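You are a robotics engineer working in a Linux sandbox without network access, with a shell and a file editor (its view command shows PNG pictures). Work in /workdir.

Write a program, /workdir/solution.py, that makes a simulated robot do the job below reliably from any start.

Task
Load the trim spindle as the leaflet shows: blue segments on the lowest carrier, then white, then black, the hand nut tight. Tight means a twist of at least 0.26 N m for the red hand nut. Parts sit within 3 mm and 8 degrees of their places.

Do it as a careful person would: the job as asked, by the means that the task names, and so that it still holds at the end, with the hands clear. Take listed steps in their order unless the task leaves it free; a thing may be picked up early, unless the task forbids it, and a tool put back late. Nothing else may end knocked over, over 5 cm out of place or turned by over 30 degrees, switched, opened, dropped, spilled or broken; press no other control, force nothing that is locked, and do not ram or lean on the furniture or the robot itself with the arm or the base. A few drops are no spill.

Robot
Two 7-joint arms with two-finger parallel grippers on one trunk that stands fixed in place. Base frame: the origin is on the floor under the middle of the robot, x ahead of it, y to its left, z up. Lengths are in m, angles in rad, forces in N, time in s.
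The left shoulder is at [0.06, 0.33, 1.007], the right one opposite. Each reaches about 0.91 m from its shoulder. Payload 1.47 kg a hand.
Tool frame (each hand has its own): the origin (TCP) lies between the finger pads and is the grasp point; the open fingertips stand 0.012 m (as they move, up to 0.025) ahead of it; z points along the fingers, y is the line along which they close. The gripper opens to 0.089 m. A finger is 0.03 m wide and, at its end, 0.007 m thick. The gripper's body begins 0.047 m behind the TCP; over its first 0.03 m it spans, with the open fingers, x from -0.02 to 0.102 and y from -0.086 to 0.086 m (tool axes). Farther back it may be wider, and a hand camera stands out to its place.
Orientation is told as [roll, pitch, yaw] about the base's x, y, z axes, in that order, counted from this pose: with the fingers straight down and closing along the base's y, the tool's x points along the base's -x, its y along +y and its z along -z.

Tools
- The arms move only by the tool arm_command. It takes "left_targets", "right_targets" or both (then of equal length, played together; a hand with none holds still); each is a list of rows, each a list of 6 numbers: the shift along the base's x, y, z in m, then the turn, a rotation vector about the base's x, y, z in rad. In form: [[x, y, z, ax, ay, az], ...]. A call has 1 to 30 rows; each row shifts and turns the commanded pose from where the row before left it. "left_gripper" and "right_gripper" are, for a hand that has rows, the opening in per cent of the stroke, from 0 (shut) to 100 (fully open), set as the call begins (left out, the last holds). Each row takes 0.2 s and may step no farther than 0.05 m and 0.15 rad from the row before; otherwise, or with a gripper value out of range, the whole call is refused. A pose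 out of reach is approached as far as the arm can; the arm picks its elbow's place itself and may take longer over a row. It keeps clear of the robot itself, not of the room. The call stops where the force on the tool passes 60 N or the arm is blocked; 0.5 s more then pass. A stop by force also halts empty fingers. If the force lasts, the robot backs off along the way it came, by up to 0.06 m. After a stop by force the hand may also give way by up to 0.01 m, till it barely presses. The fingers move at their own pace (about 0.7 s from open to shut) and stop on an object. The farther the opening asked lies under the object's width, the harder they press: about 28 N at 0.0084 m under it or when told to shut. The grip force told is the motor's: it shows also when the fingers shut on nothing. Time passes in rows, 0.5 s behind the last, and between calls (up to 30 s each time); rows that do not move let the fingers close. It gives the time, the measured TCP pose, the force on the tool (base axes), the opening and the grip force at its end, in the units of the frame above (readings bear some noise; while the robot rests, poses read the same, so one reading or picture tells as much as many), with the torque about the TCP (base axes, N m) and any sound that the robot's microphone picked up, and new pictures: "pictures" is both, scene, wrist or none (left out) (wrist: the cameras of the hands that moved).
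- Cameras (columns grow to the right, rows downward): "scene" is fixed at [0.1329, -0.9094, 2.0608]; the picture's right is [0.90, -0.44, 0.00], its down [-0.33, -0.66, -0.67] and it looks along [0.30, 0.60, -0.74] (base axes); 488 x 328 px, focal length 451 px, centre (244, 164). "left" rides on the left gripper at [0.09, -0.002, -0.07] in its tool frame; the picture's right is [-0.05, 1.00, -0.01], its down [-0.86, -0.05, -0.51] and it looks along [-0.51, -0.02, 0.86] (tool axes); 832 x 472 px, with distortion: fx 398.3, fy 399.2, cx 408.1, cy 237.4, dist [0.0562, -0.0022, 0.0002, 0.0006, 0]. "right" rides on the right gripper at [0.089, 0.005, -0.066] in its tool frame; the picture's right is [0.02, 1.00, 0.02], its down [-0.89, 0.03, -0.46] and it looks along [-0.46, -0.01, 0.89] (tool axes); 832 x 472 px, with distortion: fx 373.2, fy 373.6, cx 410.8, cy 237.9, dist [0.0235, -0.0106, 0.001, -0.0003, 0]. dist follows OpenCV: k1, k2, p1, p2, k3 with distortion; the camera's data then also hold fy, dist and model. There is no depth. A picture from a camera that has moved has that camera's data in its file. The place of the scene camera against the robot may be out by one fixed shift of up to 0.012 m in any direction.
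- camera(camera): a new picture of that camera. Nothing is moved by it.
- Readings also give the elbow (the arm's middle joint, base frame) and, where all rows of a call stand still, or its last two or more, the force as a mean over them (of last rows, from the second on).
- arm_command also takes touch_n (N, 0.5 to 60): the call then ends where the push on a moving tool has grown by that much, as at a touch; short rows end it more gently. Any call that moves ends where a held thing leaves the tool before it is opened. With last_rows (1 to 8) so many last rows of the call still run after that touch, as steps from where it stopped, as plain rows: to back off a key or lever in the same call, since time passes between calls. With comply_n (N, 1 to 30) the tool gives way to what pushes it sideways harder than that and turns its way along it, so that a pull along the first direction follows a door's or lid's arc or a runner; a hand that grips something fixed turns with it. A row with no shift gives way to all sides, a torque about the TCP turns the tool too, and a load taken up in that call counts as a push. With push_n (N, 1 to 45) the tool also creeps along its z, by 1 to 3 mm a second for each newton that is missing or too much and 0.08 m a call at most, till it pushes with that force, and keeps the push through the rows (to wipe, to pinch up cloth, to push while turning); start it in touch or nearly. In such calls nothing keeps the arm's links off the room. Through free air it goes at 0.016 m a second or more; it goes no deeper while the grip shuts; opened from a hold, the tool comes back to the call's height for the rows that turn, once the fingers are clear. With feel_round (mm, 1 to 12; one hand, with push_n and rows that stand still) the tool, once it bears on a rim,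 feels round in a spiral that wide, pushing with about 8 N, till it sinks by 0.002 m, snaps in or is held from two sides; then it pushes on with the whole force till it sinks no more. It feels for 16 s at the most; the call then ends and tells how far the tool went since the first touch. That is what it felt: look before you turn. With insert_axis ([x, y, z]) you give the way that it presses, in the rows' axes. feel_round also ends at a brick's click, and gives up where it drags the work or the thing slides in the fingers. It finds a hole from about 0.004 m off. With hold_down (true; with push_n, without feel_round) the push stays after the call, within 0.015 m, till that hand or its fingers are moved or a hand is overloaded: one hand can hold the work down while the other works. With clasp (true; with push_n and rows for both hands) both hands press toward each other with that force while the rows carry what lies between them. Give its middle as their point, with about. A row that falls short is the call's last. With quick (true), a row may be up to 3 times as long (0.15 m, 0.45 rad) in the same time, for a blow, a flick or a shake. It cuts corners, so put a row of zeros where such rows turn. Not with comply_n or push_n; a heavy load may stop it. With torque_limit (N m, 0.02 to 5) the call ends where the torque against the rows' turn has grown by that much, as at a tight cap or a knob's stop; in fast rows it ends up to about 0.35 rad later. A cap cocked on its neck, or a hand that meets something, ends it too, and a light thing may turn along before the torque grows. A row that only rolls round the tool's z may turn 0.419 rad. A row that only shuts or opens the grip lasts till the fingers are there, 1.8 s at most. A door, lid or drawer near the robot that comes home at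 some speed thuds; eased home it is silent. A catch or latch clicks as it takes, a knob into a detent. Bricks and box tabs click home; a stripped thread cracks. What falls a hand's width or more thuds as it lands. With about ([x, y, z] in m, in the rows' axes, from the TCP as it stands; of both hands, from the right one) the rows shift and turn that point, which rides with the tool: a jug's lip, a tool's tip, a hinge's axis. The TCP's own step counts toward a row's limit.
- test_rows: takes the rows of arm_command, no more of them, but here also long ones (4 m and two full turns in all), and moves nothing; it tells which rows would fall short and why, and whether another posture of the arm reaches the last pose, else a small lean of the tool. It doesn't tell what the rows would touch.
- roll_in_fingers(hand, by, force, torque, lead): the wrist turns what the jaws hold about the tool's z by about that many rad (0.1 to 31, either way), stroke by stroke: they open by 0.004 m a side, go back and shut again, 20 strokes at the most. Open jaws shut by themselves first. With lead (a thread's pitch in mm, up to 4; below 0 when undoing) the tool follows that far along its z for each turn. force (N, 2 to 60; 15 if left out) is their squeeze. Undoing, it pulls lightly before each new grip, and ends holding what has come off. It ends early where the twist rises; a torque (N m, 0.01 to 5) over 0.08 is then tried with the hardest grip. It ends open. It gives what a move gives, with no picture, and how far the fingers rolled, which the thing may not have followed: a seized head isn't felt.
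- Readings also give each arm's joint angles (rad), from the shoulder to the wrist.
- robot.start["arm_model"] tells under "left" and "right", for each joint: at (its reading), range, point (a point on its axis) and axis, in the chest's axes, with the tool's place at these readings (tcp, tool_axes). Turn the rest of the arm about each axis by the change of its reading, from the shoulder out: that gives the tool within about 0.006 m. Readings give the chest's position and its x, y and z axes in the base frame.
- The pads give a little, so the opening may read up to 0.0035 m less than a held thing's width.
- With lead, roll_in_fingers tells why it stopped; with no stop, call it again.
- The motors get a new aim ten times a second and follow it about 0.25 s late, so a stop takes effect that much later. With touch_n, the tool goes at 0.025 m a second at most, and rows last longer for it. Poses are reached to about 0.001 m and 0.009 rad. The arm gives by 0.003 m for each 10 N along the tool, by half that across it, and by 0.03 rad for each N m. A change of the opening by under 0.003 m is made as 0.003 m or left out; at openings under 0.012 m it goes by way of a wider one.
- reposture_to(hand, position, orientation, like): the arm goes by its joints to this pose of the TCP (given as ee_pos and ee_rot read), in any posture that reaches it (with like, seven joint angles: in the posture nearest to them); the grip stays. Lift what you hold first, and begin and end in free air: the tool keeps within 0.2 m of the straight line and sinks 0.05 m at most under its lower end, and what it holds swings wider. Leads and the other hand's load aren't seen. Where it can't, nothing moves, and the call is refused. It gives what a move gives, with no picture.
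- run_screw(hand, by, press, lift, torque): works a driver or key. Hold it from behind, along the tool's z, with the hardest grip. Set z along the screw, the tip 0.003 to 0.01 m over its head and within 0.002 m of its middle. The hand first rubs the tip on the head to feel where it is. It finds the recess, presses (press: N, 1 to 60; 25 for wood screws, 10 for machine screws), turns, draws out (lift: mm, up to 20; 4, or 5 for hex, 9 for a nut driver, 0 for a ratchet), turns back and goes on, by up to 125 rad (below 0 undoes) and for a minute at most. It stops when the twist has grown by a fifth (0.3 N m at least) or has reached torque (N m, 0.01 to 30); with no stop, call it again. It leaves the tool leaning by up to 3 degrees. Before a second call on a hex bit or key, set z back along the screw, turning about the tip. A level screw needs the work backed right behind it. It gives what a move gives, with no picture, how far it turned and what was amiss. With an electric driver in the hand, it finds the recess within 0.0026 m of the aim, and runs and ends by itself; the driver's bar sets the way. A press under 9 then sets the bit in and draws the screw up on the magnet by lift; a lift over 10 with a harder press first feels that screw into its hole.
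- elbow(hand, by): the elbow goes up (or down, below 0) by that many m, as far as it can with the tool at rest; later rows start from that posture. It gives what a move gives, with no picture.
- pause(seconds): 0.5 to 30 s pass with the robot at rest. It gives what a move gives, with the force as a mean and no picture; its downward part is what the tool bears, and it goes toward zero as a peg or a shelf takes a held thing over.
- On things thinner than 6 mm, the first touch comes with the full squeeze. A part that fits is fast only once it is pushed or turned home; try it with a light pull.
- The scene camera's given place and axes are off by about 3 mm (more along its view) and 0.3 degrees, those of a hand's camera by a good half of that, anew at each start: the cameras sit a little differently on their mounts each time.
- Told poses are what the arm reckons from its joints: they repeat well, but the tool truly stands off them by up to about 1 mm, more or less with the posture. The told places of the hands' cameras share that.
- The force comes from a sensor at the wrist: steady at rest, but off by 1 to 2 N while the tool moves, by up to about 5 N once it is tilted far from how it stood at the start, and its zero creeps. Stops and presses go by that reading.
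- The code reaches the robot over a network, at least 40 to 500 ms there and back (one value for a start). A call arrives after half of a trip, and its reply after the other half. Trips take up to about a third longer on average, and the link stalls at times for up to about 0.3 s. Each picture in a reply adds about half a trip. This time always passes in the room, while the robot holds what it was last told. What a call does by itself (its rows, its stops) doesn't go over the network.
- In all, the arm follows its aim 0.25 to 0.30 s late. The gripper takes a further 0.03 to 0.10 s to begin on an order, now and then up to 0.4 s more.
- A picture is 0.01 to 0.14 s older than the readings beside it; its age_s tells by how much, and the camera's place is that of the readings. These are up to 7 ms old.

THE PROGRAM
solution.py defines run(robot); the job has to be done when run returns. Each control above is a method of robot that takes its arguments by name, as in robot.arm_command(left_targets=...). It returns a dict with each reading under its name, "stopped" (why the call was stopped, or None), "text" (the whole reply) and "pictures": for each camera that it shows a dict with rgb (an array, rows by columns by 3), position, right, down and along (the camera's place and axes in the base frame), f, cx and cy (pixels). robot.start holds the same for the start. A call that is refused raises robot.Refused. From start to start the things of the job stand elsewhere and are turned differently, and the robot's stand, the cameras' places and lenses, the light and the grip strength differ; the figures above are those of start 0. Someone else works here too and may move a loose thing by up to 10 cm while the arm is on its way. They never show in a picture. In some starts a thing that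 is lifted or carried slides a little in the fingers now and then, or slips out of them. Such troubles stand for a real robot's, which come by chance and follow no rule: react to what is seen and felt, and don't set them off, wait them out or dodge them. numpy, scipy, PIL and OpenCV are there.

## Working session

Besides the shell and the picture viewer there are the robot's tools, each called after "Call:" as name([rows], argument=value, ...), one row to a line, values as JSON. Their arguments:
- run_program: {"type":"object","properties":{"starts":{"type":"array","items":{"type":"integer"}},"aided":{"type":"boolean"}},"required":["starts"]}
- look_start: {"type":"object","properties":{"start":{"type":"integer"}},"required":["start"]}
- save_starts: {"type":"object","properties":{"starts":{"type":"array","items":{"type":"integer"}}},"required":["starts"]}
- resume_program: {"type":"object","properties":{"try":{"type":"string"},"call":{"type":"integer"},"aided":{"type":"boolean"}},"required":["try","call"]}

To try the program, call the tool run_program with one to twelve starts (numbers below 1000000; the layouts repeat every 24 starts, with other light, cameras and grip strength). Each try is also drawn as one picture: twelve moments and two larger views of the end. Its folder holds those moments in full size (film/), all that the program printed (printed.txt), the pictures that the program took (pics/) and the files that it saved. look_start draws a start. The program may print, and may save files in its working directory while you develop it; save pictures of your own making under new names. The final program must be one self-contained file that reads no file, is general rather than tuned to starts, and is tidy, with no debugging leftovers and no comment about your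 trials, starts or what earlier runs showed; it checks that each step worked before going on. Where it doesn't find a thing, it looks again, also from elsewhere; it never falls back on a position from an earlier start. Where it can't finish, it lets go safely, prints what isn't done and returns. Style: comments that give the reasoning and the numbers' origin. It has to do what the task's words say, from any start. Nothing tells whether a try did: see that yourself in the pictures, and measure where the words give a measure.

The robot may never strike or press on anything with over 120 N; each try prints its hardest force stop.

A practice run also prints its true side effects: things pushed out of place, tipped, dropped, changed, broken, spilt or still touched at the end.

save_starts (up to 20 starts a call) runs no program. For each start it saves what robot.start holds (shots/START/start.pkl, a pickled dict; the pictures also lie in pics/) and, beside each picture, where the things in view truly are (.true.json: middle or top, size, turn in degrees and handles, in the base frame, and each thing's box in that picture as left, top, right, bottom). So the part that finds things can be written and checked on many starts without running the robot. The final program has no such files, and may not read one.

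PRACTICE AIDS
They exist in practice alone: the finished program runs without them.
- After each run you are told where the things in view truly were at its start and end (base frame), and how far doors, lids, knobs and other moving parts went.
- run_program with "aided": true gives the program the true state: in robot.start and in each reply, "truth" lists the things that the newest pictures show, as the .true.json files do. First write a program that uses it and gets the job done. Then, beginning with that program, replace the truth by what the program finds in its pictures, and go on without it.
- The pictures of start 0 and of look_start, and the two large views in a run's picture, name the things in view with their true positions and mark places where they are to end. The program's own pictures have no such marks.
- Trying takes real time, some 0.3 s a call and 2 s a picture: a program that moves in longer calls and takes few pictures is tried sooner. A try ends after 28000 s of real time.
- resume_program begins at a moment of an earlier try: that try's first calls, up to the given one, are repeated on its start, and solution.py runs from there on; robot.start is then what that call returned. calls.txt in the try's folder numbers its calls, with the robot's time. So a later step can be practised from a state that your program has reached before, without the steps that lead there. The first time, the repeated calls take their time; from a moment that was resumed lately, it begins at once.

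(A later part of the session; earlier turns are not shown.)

View /workdir/dev/m1.png

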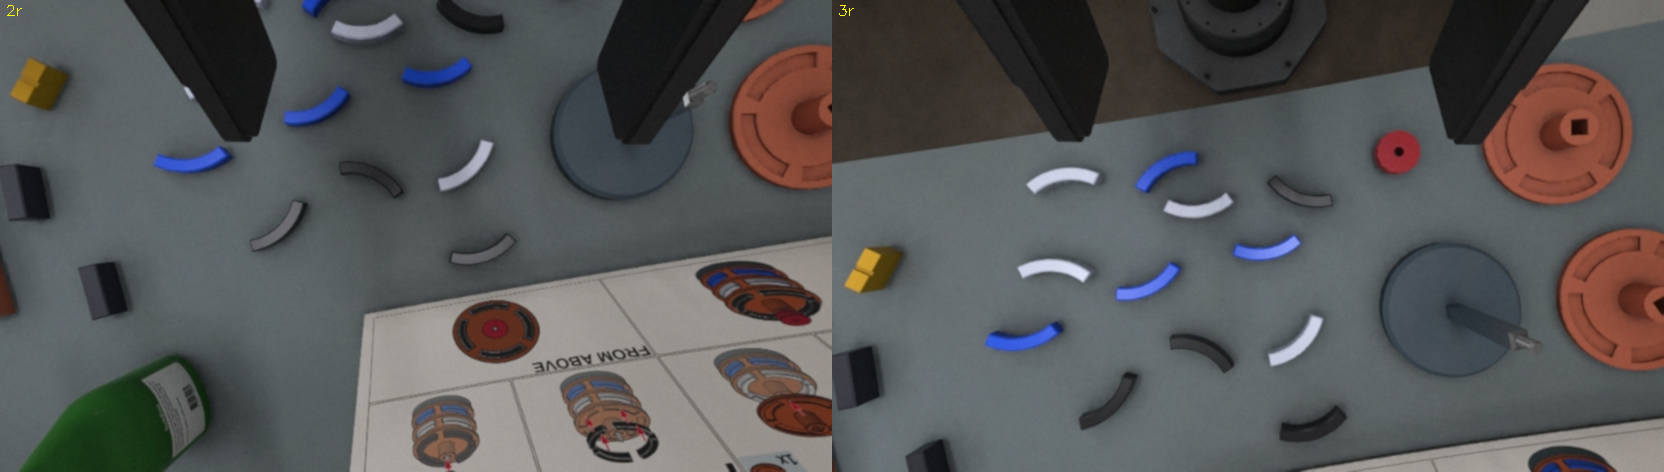

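```bash
cd /workdir && ls src dev | head -100 && wc -l src/*.py && cat src/f_job.py
```

```text
dev:
base.py
build.py
cam.py
cases.pkl
drops.py
e1.py
e2.py
e3.py
e4.py
e5.py
e6.py
e7.py
e8.py
ed.py
feat.pkl
fing.py
hooks.py
kin.py
m1.png
m2.png
meas.py
meas2.py
meas3.py
mont.py
off.py
plan.txt
q1.py
q10.py
q11.py
q12.py
q13.py
q2.py
q3.py
q4.py
q5.py
q6.py
q7.py
q8.py
q9.py
rows.pkl
rs.py
scene13.pkl
scene20.pkl
scene21.pkl
scene22.pkl
scene3.pkl
scene4.pkl
scene5.pkl
scene7.pkl
scenes0.png
scenes1.png
show.py
survey.py
survey_run.py
t1.py
t10.py
t11.py
t12.py
t13.py
t14.py
t2.py
t3.py
t4.py
t5.py
t6.py
t7.py
t8.py
t9.py
tdet.py
tplan.py
tstray.py
tsurvey.py
v_left.pkl
v_left2.pkl
x_drop.py
x_drop2.py
x_drop3.py
x_grip.py
x_nut.py
x_press.py
z3.py
zoom.py

src:
a_geometry.py
b_vision.py
c_arm.py
d_scene.py
e_plan.py
f_job.py
   360 src/a_geometry.py
   402 src/b_vision.py
   144 src/c_arm.py
   312 src/d_scene.py
   336 src/e_plan.py
   558 src/f_job.py
  2112 total
# ----------------------------------------------------------------------------- the job

# Where each camera looks straight down from, as (ahead, inward) from its shoulder. From
# 0.4 m up, the first round covers all that the arms reach; the second sees it from elsewhere.
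LOOKOUTS = ([(0.54, 0.01), (0.70, 0.02), (0.70, 0.25), (0.54, 0.25)],
            [(0.48, 0.12), (0.62, 0.30), (0.77, 0.14), (0.64, -0.04)])
EASY_REACH = 0.6        # from the shoulder, as seen from above, for an upright tool
SNUG = 0.15             # N m: well under the twist that turns the loose stand along
TIGHT = 0.34            # N m: the 0.26 asked for, and the 0.08 by which readings jitter
PATIENCE = 20           # setbacks in a row, or moves without a part seated, before giving up


class Unfinished(Exception):
    """There is no way on."""


class Job:
    def __init__(self, robot):
        self.robot = robot
        self.hands = [Hand(robot, name) for name in HANDS]
        self.scene = None
        self.tight = False

    # ----- getting about

    def make_way_for(self, hand):
        for other in self.hands:
            if other is not hand or hand.splayed() and not hand.held:
                LOG("splayed", hand.name) if other is hand else 0
                other.park()

    def heights(self, hand, way, obstacles, opening):
        """The least height of the tool at each pose of a way, for 8 mm of clearance even if
        what it holds has slid."""
        points = hand_points(opening)
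        if hand.held:
            points = np.vstack([points, *(part.hull() for part in slidings(hand.held))])
        return np.array([T[2, 3] + obstacles.lack(hand, T, points) + 8 * MM for T in way])

    def fly(self, hand, goal):
        """Take the hand to a pose aloft, over everything. An empty one opens fully."""
        self.make_way_for(hand)
        scene, across = self.scene, np.array([hand.T, *hand.way(hand.T, goal, 0.02)])
        levels = [self.heights(hand, across, Obstacles(scene, scene.parts, 14 * MM, slope),
                               STROKE).max() for slope in (Obstacles.STEEP, Obstacles.GENTLE)]
        level = next((z for z in np.clip(levels, scene.aloft, None) if z < scene.aloft + 0.1
                      and hand.reaches(at_height(across, z), -4).all()), scene.aloft)
        corners = [at_height(T, max(level, T[2, 3])) for T in (hand.T, goal)]
        hand.go(*corners, goal, opening=None if hand.held else STROKE)

    def low_way(self, hand, goal):
        """Poses that take a held part round things rather than over them, and no higher than
        it must go, so that it has not far to fall should it slip."""
        scene = self.scene
        straight = np.array([hand.T, *hand.way(hand.T, goal, max(apart(hand.T, goal) / 30, 0.005))])
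        t = np.linspace(0, 1, len(straight))[:, None]
        bulges = [(0, 0, 0)] + [polar(r, k * QUARTER / 2, 0) for r in (0.07, 0.14) for k in range(8)
                                if r < apart(hand.T, goal)]
        floor = scene.bench + 0.05      # the fingertips pass over any segment
        for slope in (Obstacles.STEEP, Obstacles.GENTLE):
            obstacles, ways = Obstacles(scene, scene.parts, 8 * MM, slope), []
            for bulge in bulges:
                way = straight.copy()
                way[:, :3, 3] += 27 / 4 * t ** 2 * (1 - t) * bulge      # widest at two thirds
                z = self.heights(hand, way, obstacles, round(hand.read("width"), 3)).clip(floor)
                z[[0, -1]] = np.maximum(z[[0, -1]], way[[0, -1], 2, 3])
                z = ndimage.maximum_filter1d(z, 3)
                way = at_height(way, np.minimum(np.maximum.accumulate(z),   # up once, down once
                                                np.maximum.accumulate(z[::-1])[::-1]))
                if (z.max() < scene.aloft + 0.05 and hand.reaches(way, -4).all()
                        and (scene.clear[cells_of(way[:, :3, 3])].all() or not any(bulge))):
                    ways.append(way)
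            if ways:
                return min(ways, key=lambda way: apart(way[1:], way[:-1])
                           @ (way[1:, 2, 3] - scene.bench) ** 2)
        return at_height(straight, max(scene.aloft, goal[2, 3]))

    def carry(self, hand, place):
        """Bring the held part to a pose in free air. The hand feels its way, since someone may
        have moved things after they were last seen."""
        goal = place @ inv(hand.held.T)
        way = self.low_way(hand, goal)
        LOG("way", len(way), apart(way[1:], way[:-1]).sum(), np.round((way[::3, 2, 3] - self.scene.bench) * 1e3).astype(int))
        with self.scene.attempt(goal):
            if hand.go(*way, goal, rests=0, touch_n=10):
                raise Setback(f"the {hand.held} met something on its way")

    def rise(self, hand):
        if hand.T[2, 3] < self.scene.aloft - 5 * MM:
            hand.go(at_height(hand.T, self.scene.aloft))

    # ----- looking

    def lookouts(self, spots, bench):
        for hand in sorted(self.hands, key=lambda hand: hand.parked):
            self.make_way_for(hand)
            x, y, _ = hand.shoulder
            for ahead, inward in spots:
                hand.go(hand.looking_down(x + ahead, y - np.sign(y) * inward, bench + 0.39))
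                yield hand, hand.look()

    def get_acquainted(self):
        """Find the parts, their scale and the bench's height, and true up the cameras."""
        for hand in self.hands:
            hand.park()
        looks = []
        for spots in LOOKOUTS:
            for hand, view in self.lookouts(spots, BENCH_GUESS):
                looks.append((hand, view))
                views = [view for _, view in looks]
                if self.scene:
                    self.scene.observe(view)
                elif len(views) > 1 and (carrier := triangulate_carrier(views)):
                    self.scene = Scene(carrier)
                    for earlier in views[::-1]:
                        self.scene.observe(earlier)
            if self.scene and self.scene.stand and not self.scene.missing():
                break
        scene = self.scene
        if not scene or not scene.stand:
            raise Unfinished("the stand and its carriers are not to be seen")
        LOG("tri", self.scene.bench, self.scene.scale, self.scene.missing())
        first, second = sorted(self.hands, key=lambda hand: hand.parked)
        for hand in first, second:
            height = self.feel_bench(hand)
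            if hand is first:
                scene.set_bench(height)
            hand.sag = height - scene.bench
            own = [view.moved(pose((0, 0, -hand.sag))) for by, view in looks if by is hand]
            own += self.look_around(self.crowded_place(hand), hand)
            hand.mount = true_mount(own, scene.loose)
            for view in own:
                view.camera = view.camera @ hand.mount
            looks = [look for look in looks if look[0] is not hand] + [(hand, view) for view in own]
        scene.rescale([view for _, view in looks])
        scene.forget_sightings()
        LOG("felt", self.scene.bench, self.scene.scale, second.sag)

    def feel_bench(self, hand):
        """The bench's height, by a light touch at the roomiest place in reach."""
        scene, opening = self.scene, 0.02
        room = depth_in(scene.work_area() & ~covered(scene.parts, 0))[::8, ::8].ravel()
        tools = poses_at(MAP[::8, ::8].reshape(-1, 2), scene.bench + fingertip(opening), [np.pi])
        obstacles = Obstacles(scene, scene.parts, 10 * MM, Obstacles.STEEP)
        tried = []
        for T in tools[np.argsort(-room)[:300], 0] @ DOWN:
            if (hand.reaches(at_height(T, scene.aloft), 30) and all(apart(T, U) > 0.04 for U in tried)
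                    and obstacles.admit(hand, raised(T, 2 * MM), hand_points(opening))):
                tried.append(T)
                self.fly(hand, at_height(T, scene.aloft))
                hand.go(raised(T, 0.04), opening=opening, pace=0.025)
                touched = hand.go(raised(T, -0.012), touch_n=3, pace=0.005)
                height = hand.T[2, 3] - fingertip(opening)
                self.rise(hand)
                if touched and height < scene.bench + 8 * MM:      # else it met a part
                    return height
        raise Unfinished("the bench is not to be felt")

    def crowded_place(self, hand):
        """The part that has most others round it, of those in easy reach."""
        places = np.array([part.T[:2, 3] for part in self.scene.loose])
        crowd = np.exp(-np.linalg.norm(places[:, None] - places, axis=2) / 0.1).sum(1)
        too_far = (np.linalg.norm(places - hand.shoulder[:2], axis=1) - EASY_REACH).clip(0)
        return places[np.argmax(crowd - 20 * too_far)]

    def look_around(self, place, hand=None):
        """Close pictures of a place from three sides, by this hand or else the nearer one."""
        hand = hand or min(self.hands, key=lambda hand: np.linalg.norm(place - hand.shoulder[:2]))
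        way = place - hand.shoulder[:2]
        spot = hand.shoulder[:2] + way * min(1, EASY_REACH / np.linalg.norm(way))
        views = []
        for turn in np.arctan2(-way[1], -way[0]) + np.array([-2, 0, 2]):
            self.fly(hand, pose((*spot, self.scene.aloft), (0, 0, turn)) @ DOWN)
            views.append(hand.look())
        return views

    def find_everything(self):
        """Look over the bench, from one place after the other, till the spindle and all the
        parts are found. What turns up in a new place may have fallen, and gets a close look."""
        scene = self.scene
        scene.forget_sightings()
        last_place = min(self.hands, key=lambda hand: hand.parked).T
        for spots in LOOKOUTS:
            known, views = list(scene.loose), []
            for _, view in self.lookouts(spots, scene.bench):
                views.append(view)
                scene.observe(view)
                if scene.complete():
                    break
            for part in [part for part in scene.loose if part not in known]:
                scene.loose.remove(part)
                self.examine(part)
            for shape, colour in scene.missing():
                self.search(Part(shape, last_place, scene.scale, colour), views)
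            if scene.complete():
                return

    def search(self, part, views):
        """Look for a part that isn't upright on the bench: where it was lost, and then wherever
        these pictures and some of the spindle show something like it."""
        if self.examine(part):
            return
        views += self.look_around(self.scene.stand.T[:2, 3])
        area = np.vstack(self.scene.footprints)[:, :2]          # it may bounce a good 10 cm
        finds = self.scene.find_fallen(part, views, area.min(0) - 0.12, area.max(0) + 0.12)
        LOG("coarse", [(round(s, 2), np.round(p.T[:3, 3], 3).tolist()) for s, p in finds[:3]])
        guesses = [guess for k, (support, guess) in enumerate(finds) if support
                   and all(apart(guess.T, better.T) > 0.05 for _, better in finds[:k])]
        for guess in guesses[:4]:
            if self.examine(guess):
                return

    def examine(self, guess):
        """Look closely for a fallen part round a guessed place. Returns whether it is there."""
        place = guess.T[:2, 3]
        finds = self.scene.find_fallen(guess, self.look_around(place), place - 0.09, place + 0.09)
        LOG("examine", guess, [round(s, 2) for s, p in finds[:4]], *[p.T for s, p in finds[:1]])
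        if not finds or finds[0][0] < SUPPORTED + 0.05:
            return False
        self.scene.note_fallen(finds[0][1])
        return True

    def inspect_spindle(self):
        """Look at the spindle from aloft, across two corners of its post. This tells how the
        post is turned, and how high the parts on top sit."""
        scene, views = self.scene, []
        tools = [at_height(scene.stand.T @ yawed((k + 0.5) * QUARTER) @ pose((-0.02, 0, 0)) @ DOWN,
                           scene.aloft) for k in range(4)]
        for _ in range(2):
            choices = [(hand, T) for hand in self.hands for T in tools if hand.reaches(T, 5)]
            if not choices:
                raise Setback("the stand is out of reach")
            hand, T = min(choices, key=lambda c: 30 * c[0].parked + len(c[0].way(c[0].T, c[1])))
            tools = [other for other in tools if other is not T]
            self.fly(hand, T)
            view, before = hand.look(), scene.stand.T
            if not scene.track_spindle(view) or apart(before, scene.stand.T) > 0.01:
                raise Setback("the stand has been moved")
            # The pictures disagree a little on where the spindle is; the last one holds.
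            views = [earlier.moved(scene.stand.T @ inv(before)) for earlier in views] + [view]
        post = scene.stand.at(scene.stand.T)
        fit_upright(post, views, scene.stack)
        turn = wrap(yaw_of(post.T) - yaw_of(scene.stand.T), QUARTER)
        LOG("post", turn / DEG, [round(wrap(yaw_of(c.T) - yaw_of(post.T), QUARTER) / DEG, 1) for c in scene.carriers])
        if not scene.stack or abs(turn) < 6 * DEG:      # the carriers' slack allows no more
            scene.stand.T, scene.stand.seen_from = scene.stand.T @ yawed(turn), 0
        for part in scene.top_tier:
            self.check_seated(part, views)

    def check_seated(self, part, views):
        """Take a part off the books of the spindle unless the pictures show it in its seat.
        A segment is too small for one picture to tell its height."""
        scene, seen = self.scene, part.at(part.T)
        others = [other for other in [scene.stand, *scene.stack] if other is not part]
        doubt = (spread(xy=1.5, z=2 * (len(views) > 1), tilt=4, yaw=3) if part.shape is Segment
                 else spread(xy=1, z=5, tilt=1, yaw=3 * (part.shape is Carrier)))
        support = fit(seen, [view.keener() for view in views], doubt, others)
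        LOG("seated", part, support, inv(part.T) @ seen.T)
        if support < CONFIRMED or not is_seated(seen.T, part.T):
            scene.stack.remove(part)
            raise Setback(f"the {part} is not in its seat")
        if part.shape is Carrier:
            part.T = at_height(levelled(seen.T), part.T[2, 3])

    # ----- handling

    def confirm(self, part, view):
        """See that a part still is where the plan has it, and find its place exactly."""
        scene, planned, colour = self.scene, part.T, part.colour
        scene.observe(view)
        seen = part.at(part.T)
        others = [other for other in [scene.stand, *scene.stack] if other is not part]
        if part in scene.loose and fit_upright(seen, [view.keener()], others) < CONFIRMED:
            scene.loose.remove(part)
        if (part not in scene.parts or part.colour != colour or apart(seen.T, planned) > 6 * MM
                or abs(yaw_of(inv(planned) @ seen.T)) > 8 * DEG):
            raise Setback(f"the {part} is not where it was")
        part.T = seen.T

    def take(self, move):
        """Look at a part once more from above, and grip it."""
        scene, (part, hand, grip) = self.scene, move[:3]
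        with scene.attempt(part.T @ grip.approach):
            self.fly(hand, scene.overlooking(part.T @ grip.approach))
        if not part.astray:             # that has just been seen from three sides
            self.confirm(part, hand.look())
        goal = part.T @ grip.approach
        above = np.ptp(part.hull()[:, 2]) - part.size(TIP_HEIGHT[part.shape]) + 0.015
        lifting = part in scene.loose
        if lifting:                     # should the grip fail, it has to be looked for anew
            scene.loose.remove(part)
        with scene.attempt(goal):
            hand.go(at_height(goal, scene.aloft), raised(goal, above), opening=grip.opening,
                    pace=0.025)
            if hand.go(goal, touch_n=6, pace=0.005) and hand.T[2, 3] > goal[2, 3] + 3 * MM:
                raise Setback(f"the fingers met something on their way to the {part}")
            hand.jaws(0)
            if abs(hand.read("width") - grip.width) > 4 * MM:
                hand.jaws(grip.opening)
                raise Setback(f"the fingers have no proper hold of the {part}")
        held = inv(hand.T) @ goal @ inv(grip.T)
        held[1, 3] = inv(grip.T)[1, 3]  # the jaws have centred it
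        hand.held = part.at(held) if lifting else None

    def let_go(self, hand):
        """Open the fingers just clear of the part. Returns it, where it then is."""
        part, hand.held = hand.held.at(hand.T @ hand.held.T), None
        hand.jaws(hand.read("width") + 8 * MM)
        return part

    def look_at_held(self, hand):
        """A picture, in which the held part is found anew: it may have slid in the fingers."""
        view, held = hand.look(), hand.held
        turns = held.shape is not Nut
        views, still, slid = [view.from_tool().keener()], held.at(held.T), slidings(held)
        supports = [fit(still, views, spread(xy=1.2, z=0.5, tilt=0.5, yaw=2 * turns)) + 0.03,
                    *(fit(part, views, spread(xy=3, z=3, tilt=5, yaw=4 * turns)) for part in slid)]
        hand.held = [still, *slid][np.argmax(supports)]
        LOG("held", held, np.round(supports, 2), inv(held.T) @ hand.held.T)
        return view

    def set_down(self, hand, place):
        self.carry(hand, raised(place, 0.025))
        self.look_at_held(hand)
        hand.go(raised(place @ inv(hand.held.T), -4 * MM), touch_n=4, pace=0.005)
        part = self.let_go(hand)
        # Unless it went upright onto the bench itself, it has to be looked for.
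        if tilt_of(part.T) < 8 * DEG and part.T[2, 3] < self.scene.bench + 4 * MM:
            self.scene.loose.append(part.at(at_height(levelled(part.T), self.scene.bench)))
        self.rise(hand)

    def slide_stand(self, move):
        """The stand may weigh more than the 14 N that a hand can lift, so it is slid. The
        hand takes 9 to 12 N of its weight (a millimetre makes 3), which keeps it from tipping."""
        hand = move.hand
        self.take(move)
        before, unloaded, lift = hand.T, hand.read("force")[2], 0
        try:
            while lift < 7 and unloaded - hand.read("force")[2] < 9:
                hand.command([[0, 0, MM, 0, 0, 0]])
                lift += 1
            hand.go(at_height(move.place @ move.grip.T, hand.T[2, 3]), touch_n=14, pace=0.005)
            hand.command([[0, 0, -lift * MM, 0, 0, 0]])
        finally:
            hand.jaws(move.grip.opening)
        self.scene.move_spindle(at_height(levelled(hand.T @ inv(before) @ move.part.T),
                                          move.part.T[2, 3]) @ inv(move.part.T))
        self.rise(hand)

    def line_up(self, hand, seat, height):
        """Hold the part at this height over its seat, by a picture that shows both. Returns
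        the tool's pose for the part in its seat."""
        scene = self.scene
        self.carry(hand, raised(scene.top.T @ seat, height))
        for _ in range(3):
            view, before = self.look_at_held(hand), scene.top.T
            found = scene.track_spindle(view)
            if not found or apart(before, scene.top.T) > 8 * MM:
                raise Setback("the stand has been moved")
            goal = scene.top.T @ seat @ inv(hand.held.T)
            if tilt_of(hand.T @ hand.held.T) > 12 * DEG or apart(goal, hand.T) > 12 * MM:
                raise Setback(f"the {hand.held} has slid too far in the fingers")
            if apart(goal, hand.T) < 3 * MM and tilt_of(hand.T @ hand.held.T) < 2 * DEG:
                break
            hand.go(raised(goal, height), touch_n=8)
        return goal

    def seat_segment(self, hand, seat):
        goal = self.line_up(hand, seat, 0.02)
        # The arm's error is alike through one descent, so the second leg makes it good.
        if not hand.go(raised(goal, 9 * MM), touch_n=4, pace=0.004):
            hand.go(raised(goal, 5.5 * MM), raised(goal, -3 * MM), touch_n=4, pace=0.002)
        LOG("down", hand.held, hand.reading["stopped"] is not None, inv(goal) @ hand.T)
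        if hand.T[2, 3] - goal[2, 3] > 6 * MM:
            raise Setback(f"the {hand.held} met something over its pocket")
        if hand.T[2, 3] - goal[2, 3] > 1.7 * MM:        # half the pocket's depth
            hand.command([STILL] * 2, push_n=5, feel_round=3, insert_axis=[0, 0, -1])
            LOG("felt", hand.held, hand.reading["stopped"], inv(goal) @ hand.T)
        self.leave_seated(hand, seat, 0.03)

    def seat_carrier(self, hand, seat):
        stand = self.scene.stand
        stud_top, shoulder = stand.points([(0, 0, Stand.height), (0, 0, Stand.shoulder)])[:, 2]
        seat_z = (self.scene.top.T @ seat)[2, 3]
        goal = self.line_up(hand, seat, stud_top - seat_z + 0.02)
        # The stud would meet the palm, 47 mm behind the TCP, before the lowest carrier is
        # home. That one slides the last bit down the post by itself.
        end = at_height(goal, max(goal[2, 3] - 2 * MM, stud_top - 0.044))
        if not hand.go(raised(goal, shoulder - seat_z + 6 * MM), touch_n=6, pace=0.005):
            hand.go(raised(goal, shoulder - seat_z + 2 * MM), end, touch_n=8, pace=0.005)
        for twist in (0, 0, 4, -8):     # it may catch on the stud, and again on the post's end
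            LOG("down", hand.held, hand.reading["stopped"], inv(goal) @ hand.T)
            if hand.T[2, 3] < end[2, 3] + 8 * MM:
                return self.leave_seated(hand, seat, self.scene.aloft - hand.T[2, 3])
            if twist:
                hand.command([[0, 0, 2 * MM, 0, 0, twist * DEG]])
            hand.command([STILL] * 2, push_n=8, feel_round=3, insert_axis=[0, 0, -1])
        raise Setback("the carrier doesn't go down the post")

    def leave_seated(self, hand, seat, height):
        """Let go, back off by this height, and see that the part sits."""
        scene, seated = self.scene, self.scene.top.T @ seat
        part = self.let_go(hand)
        if apart(part.T, seated) > 3 * MM:      # feeling for the seat has dragged the stand
            scene.move_spindle(pose((*(part.T - seated)[:2, 3], 0)))
        part.T = scene.top.T @ seat
        scene.stack.append(part)
        hand.go(raised(hand.T, height))
        view = hand.look()
        scene.track_spindle(view)
        self.check_seated(part, [view])
        self.rise(hand)

    def seat_nut(self, hand, seat):
        stud = self.scene.stand.points((0, 0, Stand.height))[2] - (self.scene.top.T @ seat)[2, 3]
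        goal = self.line_up(hand, seat, stud + 0.016)
        hand.go(raised(goal, stud + 3 * MM), goal, touch_n=3, pace=0.003)
        LOG("down", hand.held, hand.reading["stopped"], inv(goal) @ hand.T)
        hand.command([STILL] * 2, push_n=6, feel_round=3)
        LOG("felt", hand.held, hand.reading["stopped"], inv(goal) @ hand.T)
        nut, hand.held = hand.held, None
        for _ in range(6):              # each call makes nearly three of at most twelve turns
            snug = hand.roll(30, torque=SNUG)
            LOG("roll", nut, (hand.reading["stopped"], hand.reading.get("fingers rolled")), inv(goal) @ hand.T)
            if snug:
                break
        hand.go(raised(hand.T, 0.03))
        view = hand.look()
        nut = nut.at(self.scene.top.T @ seat)
        self.scene.stack.append(nut)
        self.scene.track_spindle(view)
        self.check_seated(nut, [view])
        self.rise(hand)

    def unscrew(self, hand):
        """Take off a nut that has not run down to its seat."""
        for _ in range(6):
            hand.roll(-30)
            LOG("undo", hand.reading["stopped"], hand.reading.get("fingers rolled"), hand.read("width"), hand.T)
            if hand.read("gripper_force") > 1:  # the fingers stay shut on what has come off
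                return hand.jaws(0)
        hand.held = None
        raise Unfinished("the nut is stuck on the stud")

    def tighten(self):
        """Turn the snug nut on, till the wrist feels the twist that is asked for."""
        scene, nut = self.scene, self.scene.stack[-1]
        efforts = {(hand, grip): 9 * (hand.parked + scene.failures(T)) + abs(hand.posture(T)[2] - 1)
                   for grip in seating_grips(nut) for hand in self.hands for T in [nut.T @ grip.T]
                   if hand.reaches(at_height(T, scene.aloft), 5)}
        if not efforts:
            raise Unfinished("the nut is out of reach")
        hand, grip = min(efforts, key=efforts.get)
        zero = hand.read("wrist_torque")[2]
        self.take(Move(nut, hand, grip, None, None))
        # The stand would turn along unless it is pressed onto the bench. Too hard a press,
        # though, makes smooth pads slide down the nut, so it grows only as needed.
        twists, lowest = [0], hand.T[2, 3] - 3 * MM
        for press in (7, 7, 7, 7, 9, 11, 13, 15, 17, 19):
            hand.command([[0, 0, 0, 0, 0, -0.1]], push_n=press, hold_down=True)
            twists.append(hand.read("wrist_torque")[2] - zero)
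            self.tight = max(np.mean(twists[-2:]), twists[-1] - 0.1) > TIGHT
            if self.tight or hand.T[2, 3] < lowest:
                break
        LOG("twists", np.round(twists[1:], 2), zero, hand.T[2, 3] - lowest)
        hand.jaws(grip.opening)
        hand.go(raised(hand.T, 0.05))

    # ----- the whole

    def plan(self):
        scene = self.scene
        if scene.missing():
            self.find_everything()
        kind, _ = scene.wanted()
        if not any(part.kind == kind for part in scene.loose):
            raise Unfinished(f"no {name_of(kind)} is to be found")
        careful, bold = (Planner(scene, self.hands, bold) for bold in (False, True))
        move = (careful.tidy_one() or bold.tidy_one() or careful.stand_move() or bold.stand_move()
                or careful.seat_one() or bold.seat_one() or careful.ready_one() or bold.ready_one()
                or bold.make_room())
        if not move:
            raise Unfinished(f"no {name_of(kind)} can be brought to its seat")
        return move

    def step(self):
        scene = self.scene
        if len(scene.stack) == len(ORDER):
            return self.tighten()
        move = self.plan()
        if move.seat is not None and move.part.shape is not Segment:
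            self.inspect_spindle()
            move = self.plan()
        LOG("MOVE", move)
        if move.part not in scene.loose:
            return self.slide_stand(move)
        on_stud = move.part.shape is Nut and apart(move.part.T, scene.stand.T) < 5 * MM
        self.take(move)
        if on_stud:
            self.unscrew(move.hand)
        if move.seat is None:
            return self.set_down(move.hand, move.place)
        seating = {Segment: self.seat_segment, Carrier: self.seat_carrier, Nut: self.seat_nut}
        seating[move.part.shape](move.hand, move.seat)

    def empty(self, hand):
        """Take a hand aloft, after setting down whatever it holds."""
        self.rise(hand)
        if hand.held:
            place = Planner(self.scene, self.hands, True).resting_place(hand)
            self.fly(hand, at_height(place @ inv(hand.held.T), self.scene.aloft))
            self.set_down(hand, place)

    def work(self):
        self.get_acquainted()
        best, idle, upset = 0, 0, False
        while not self.tight:
            try:
                if upset:
                    for hand in self.hands:
                        self.empty(hand)
                    self.find_everything()
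                    upset = False
                self.step()
            except (Setback, self.robot.Refused) as setback:
                print(f"Setback: {setback}.")
                upset = True
            idle = 0 if len(self.scene.stack) > best else idle + 1
            best = max(best, len(self.scene.stack))
            if idle > PATIENCE:
                raise Unfinished("too many tries have brought nothing")

    def withdraw(self):
        """Leave the hands empty and clear, however the work has ended."""
        for hand in self.hands:
            if self.scene:
                with suppress(Setback, self.robot.Refused):
                    self.empty(hand)
            with suppress(Setback, self.robot.Refused):
                if hand.held:           # no good place was to be had: onto what lies beneath
                    hand.go(at_height(hand.T, self.scene.bench), touch_n=4, pace=0.005)
                    self.let_go(hand)
                    self.rise(hand)
            with suppress(self.robot.Refused):
                hand.park()


def run(robot):
    job = Job(robot)
    try:
        job.work()
        print("The spindle is loaded and its nut is tight.")
    except (Unfinished, Setback, robot.Refused) as reason:
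        left = Counter(map(name_of, ORDER[len(job.scene.stack) if job.scene else 0:]))
        steps = [f"putting on {count} x {name}" for name, count in left.items()]
        print(f"Stopped: {reason}. Not done: {', '.join([*steps, 'tightening the nut'])}.")
    finally:
        job.withdraw()
```

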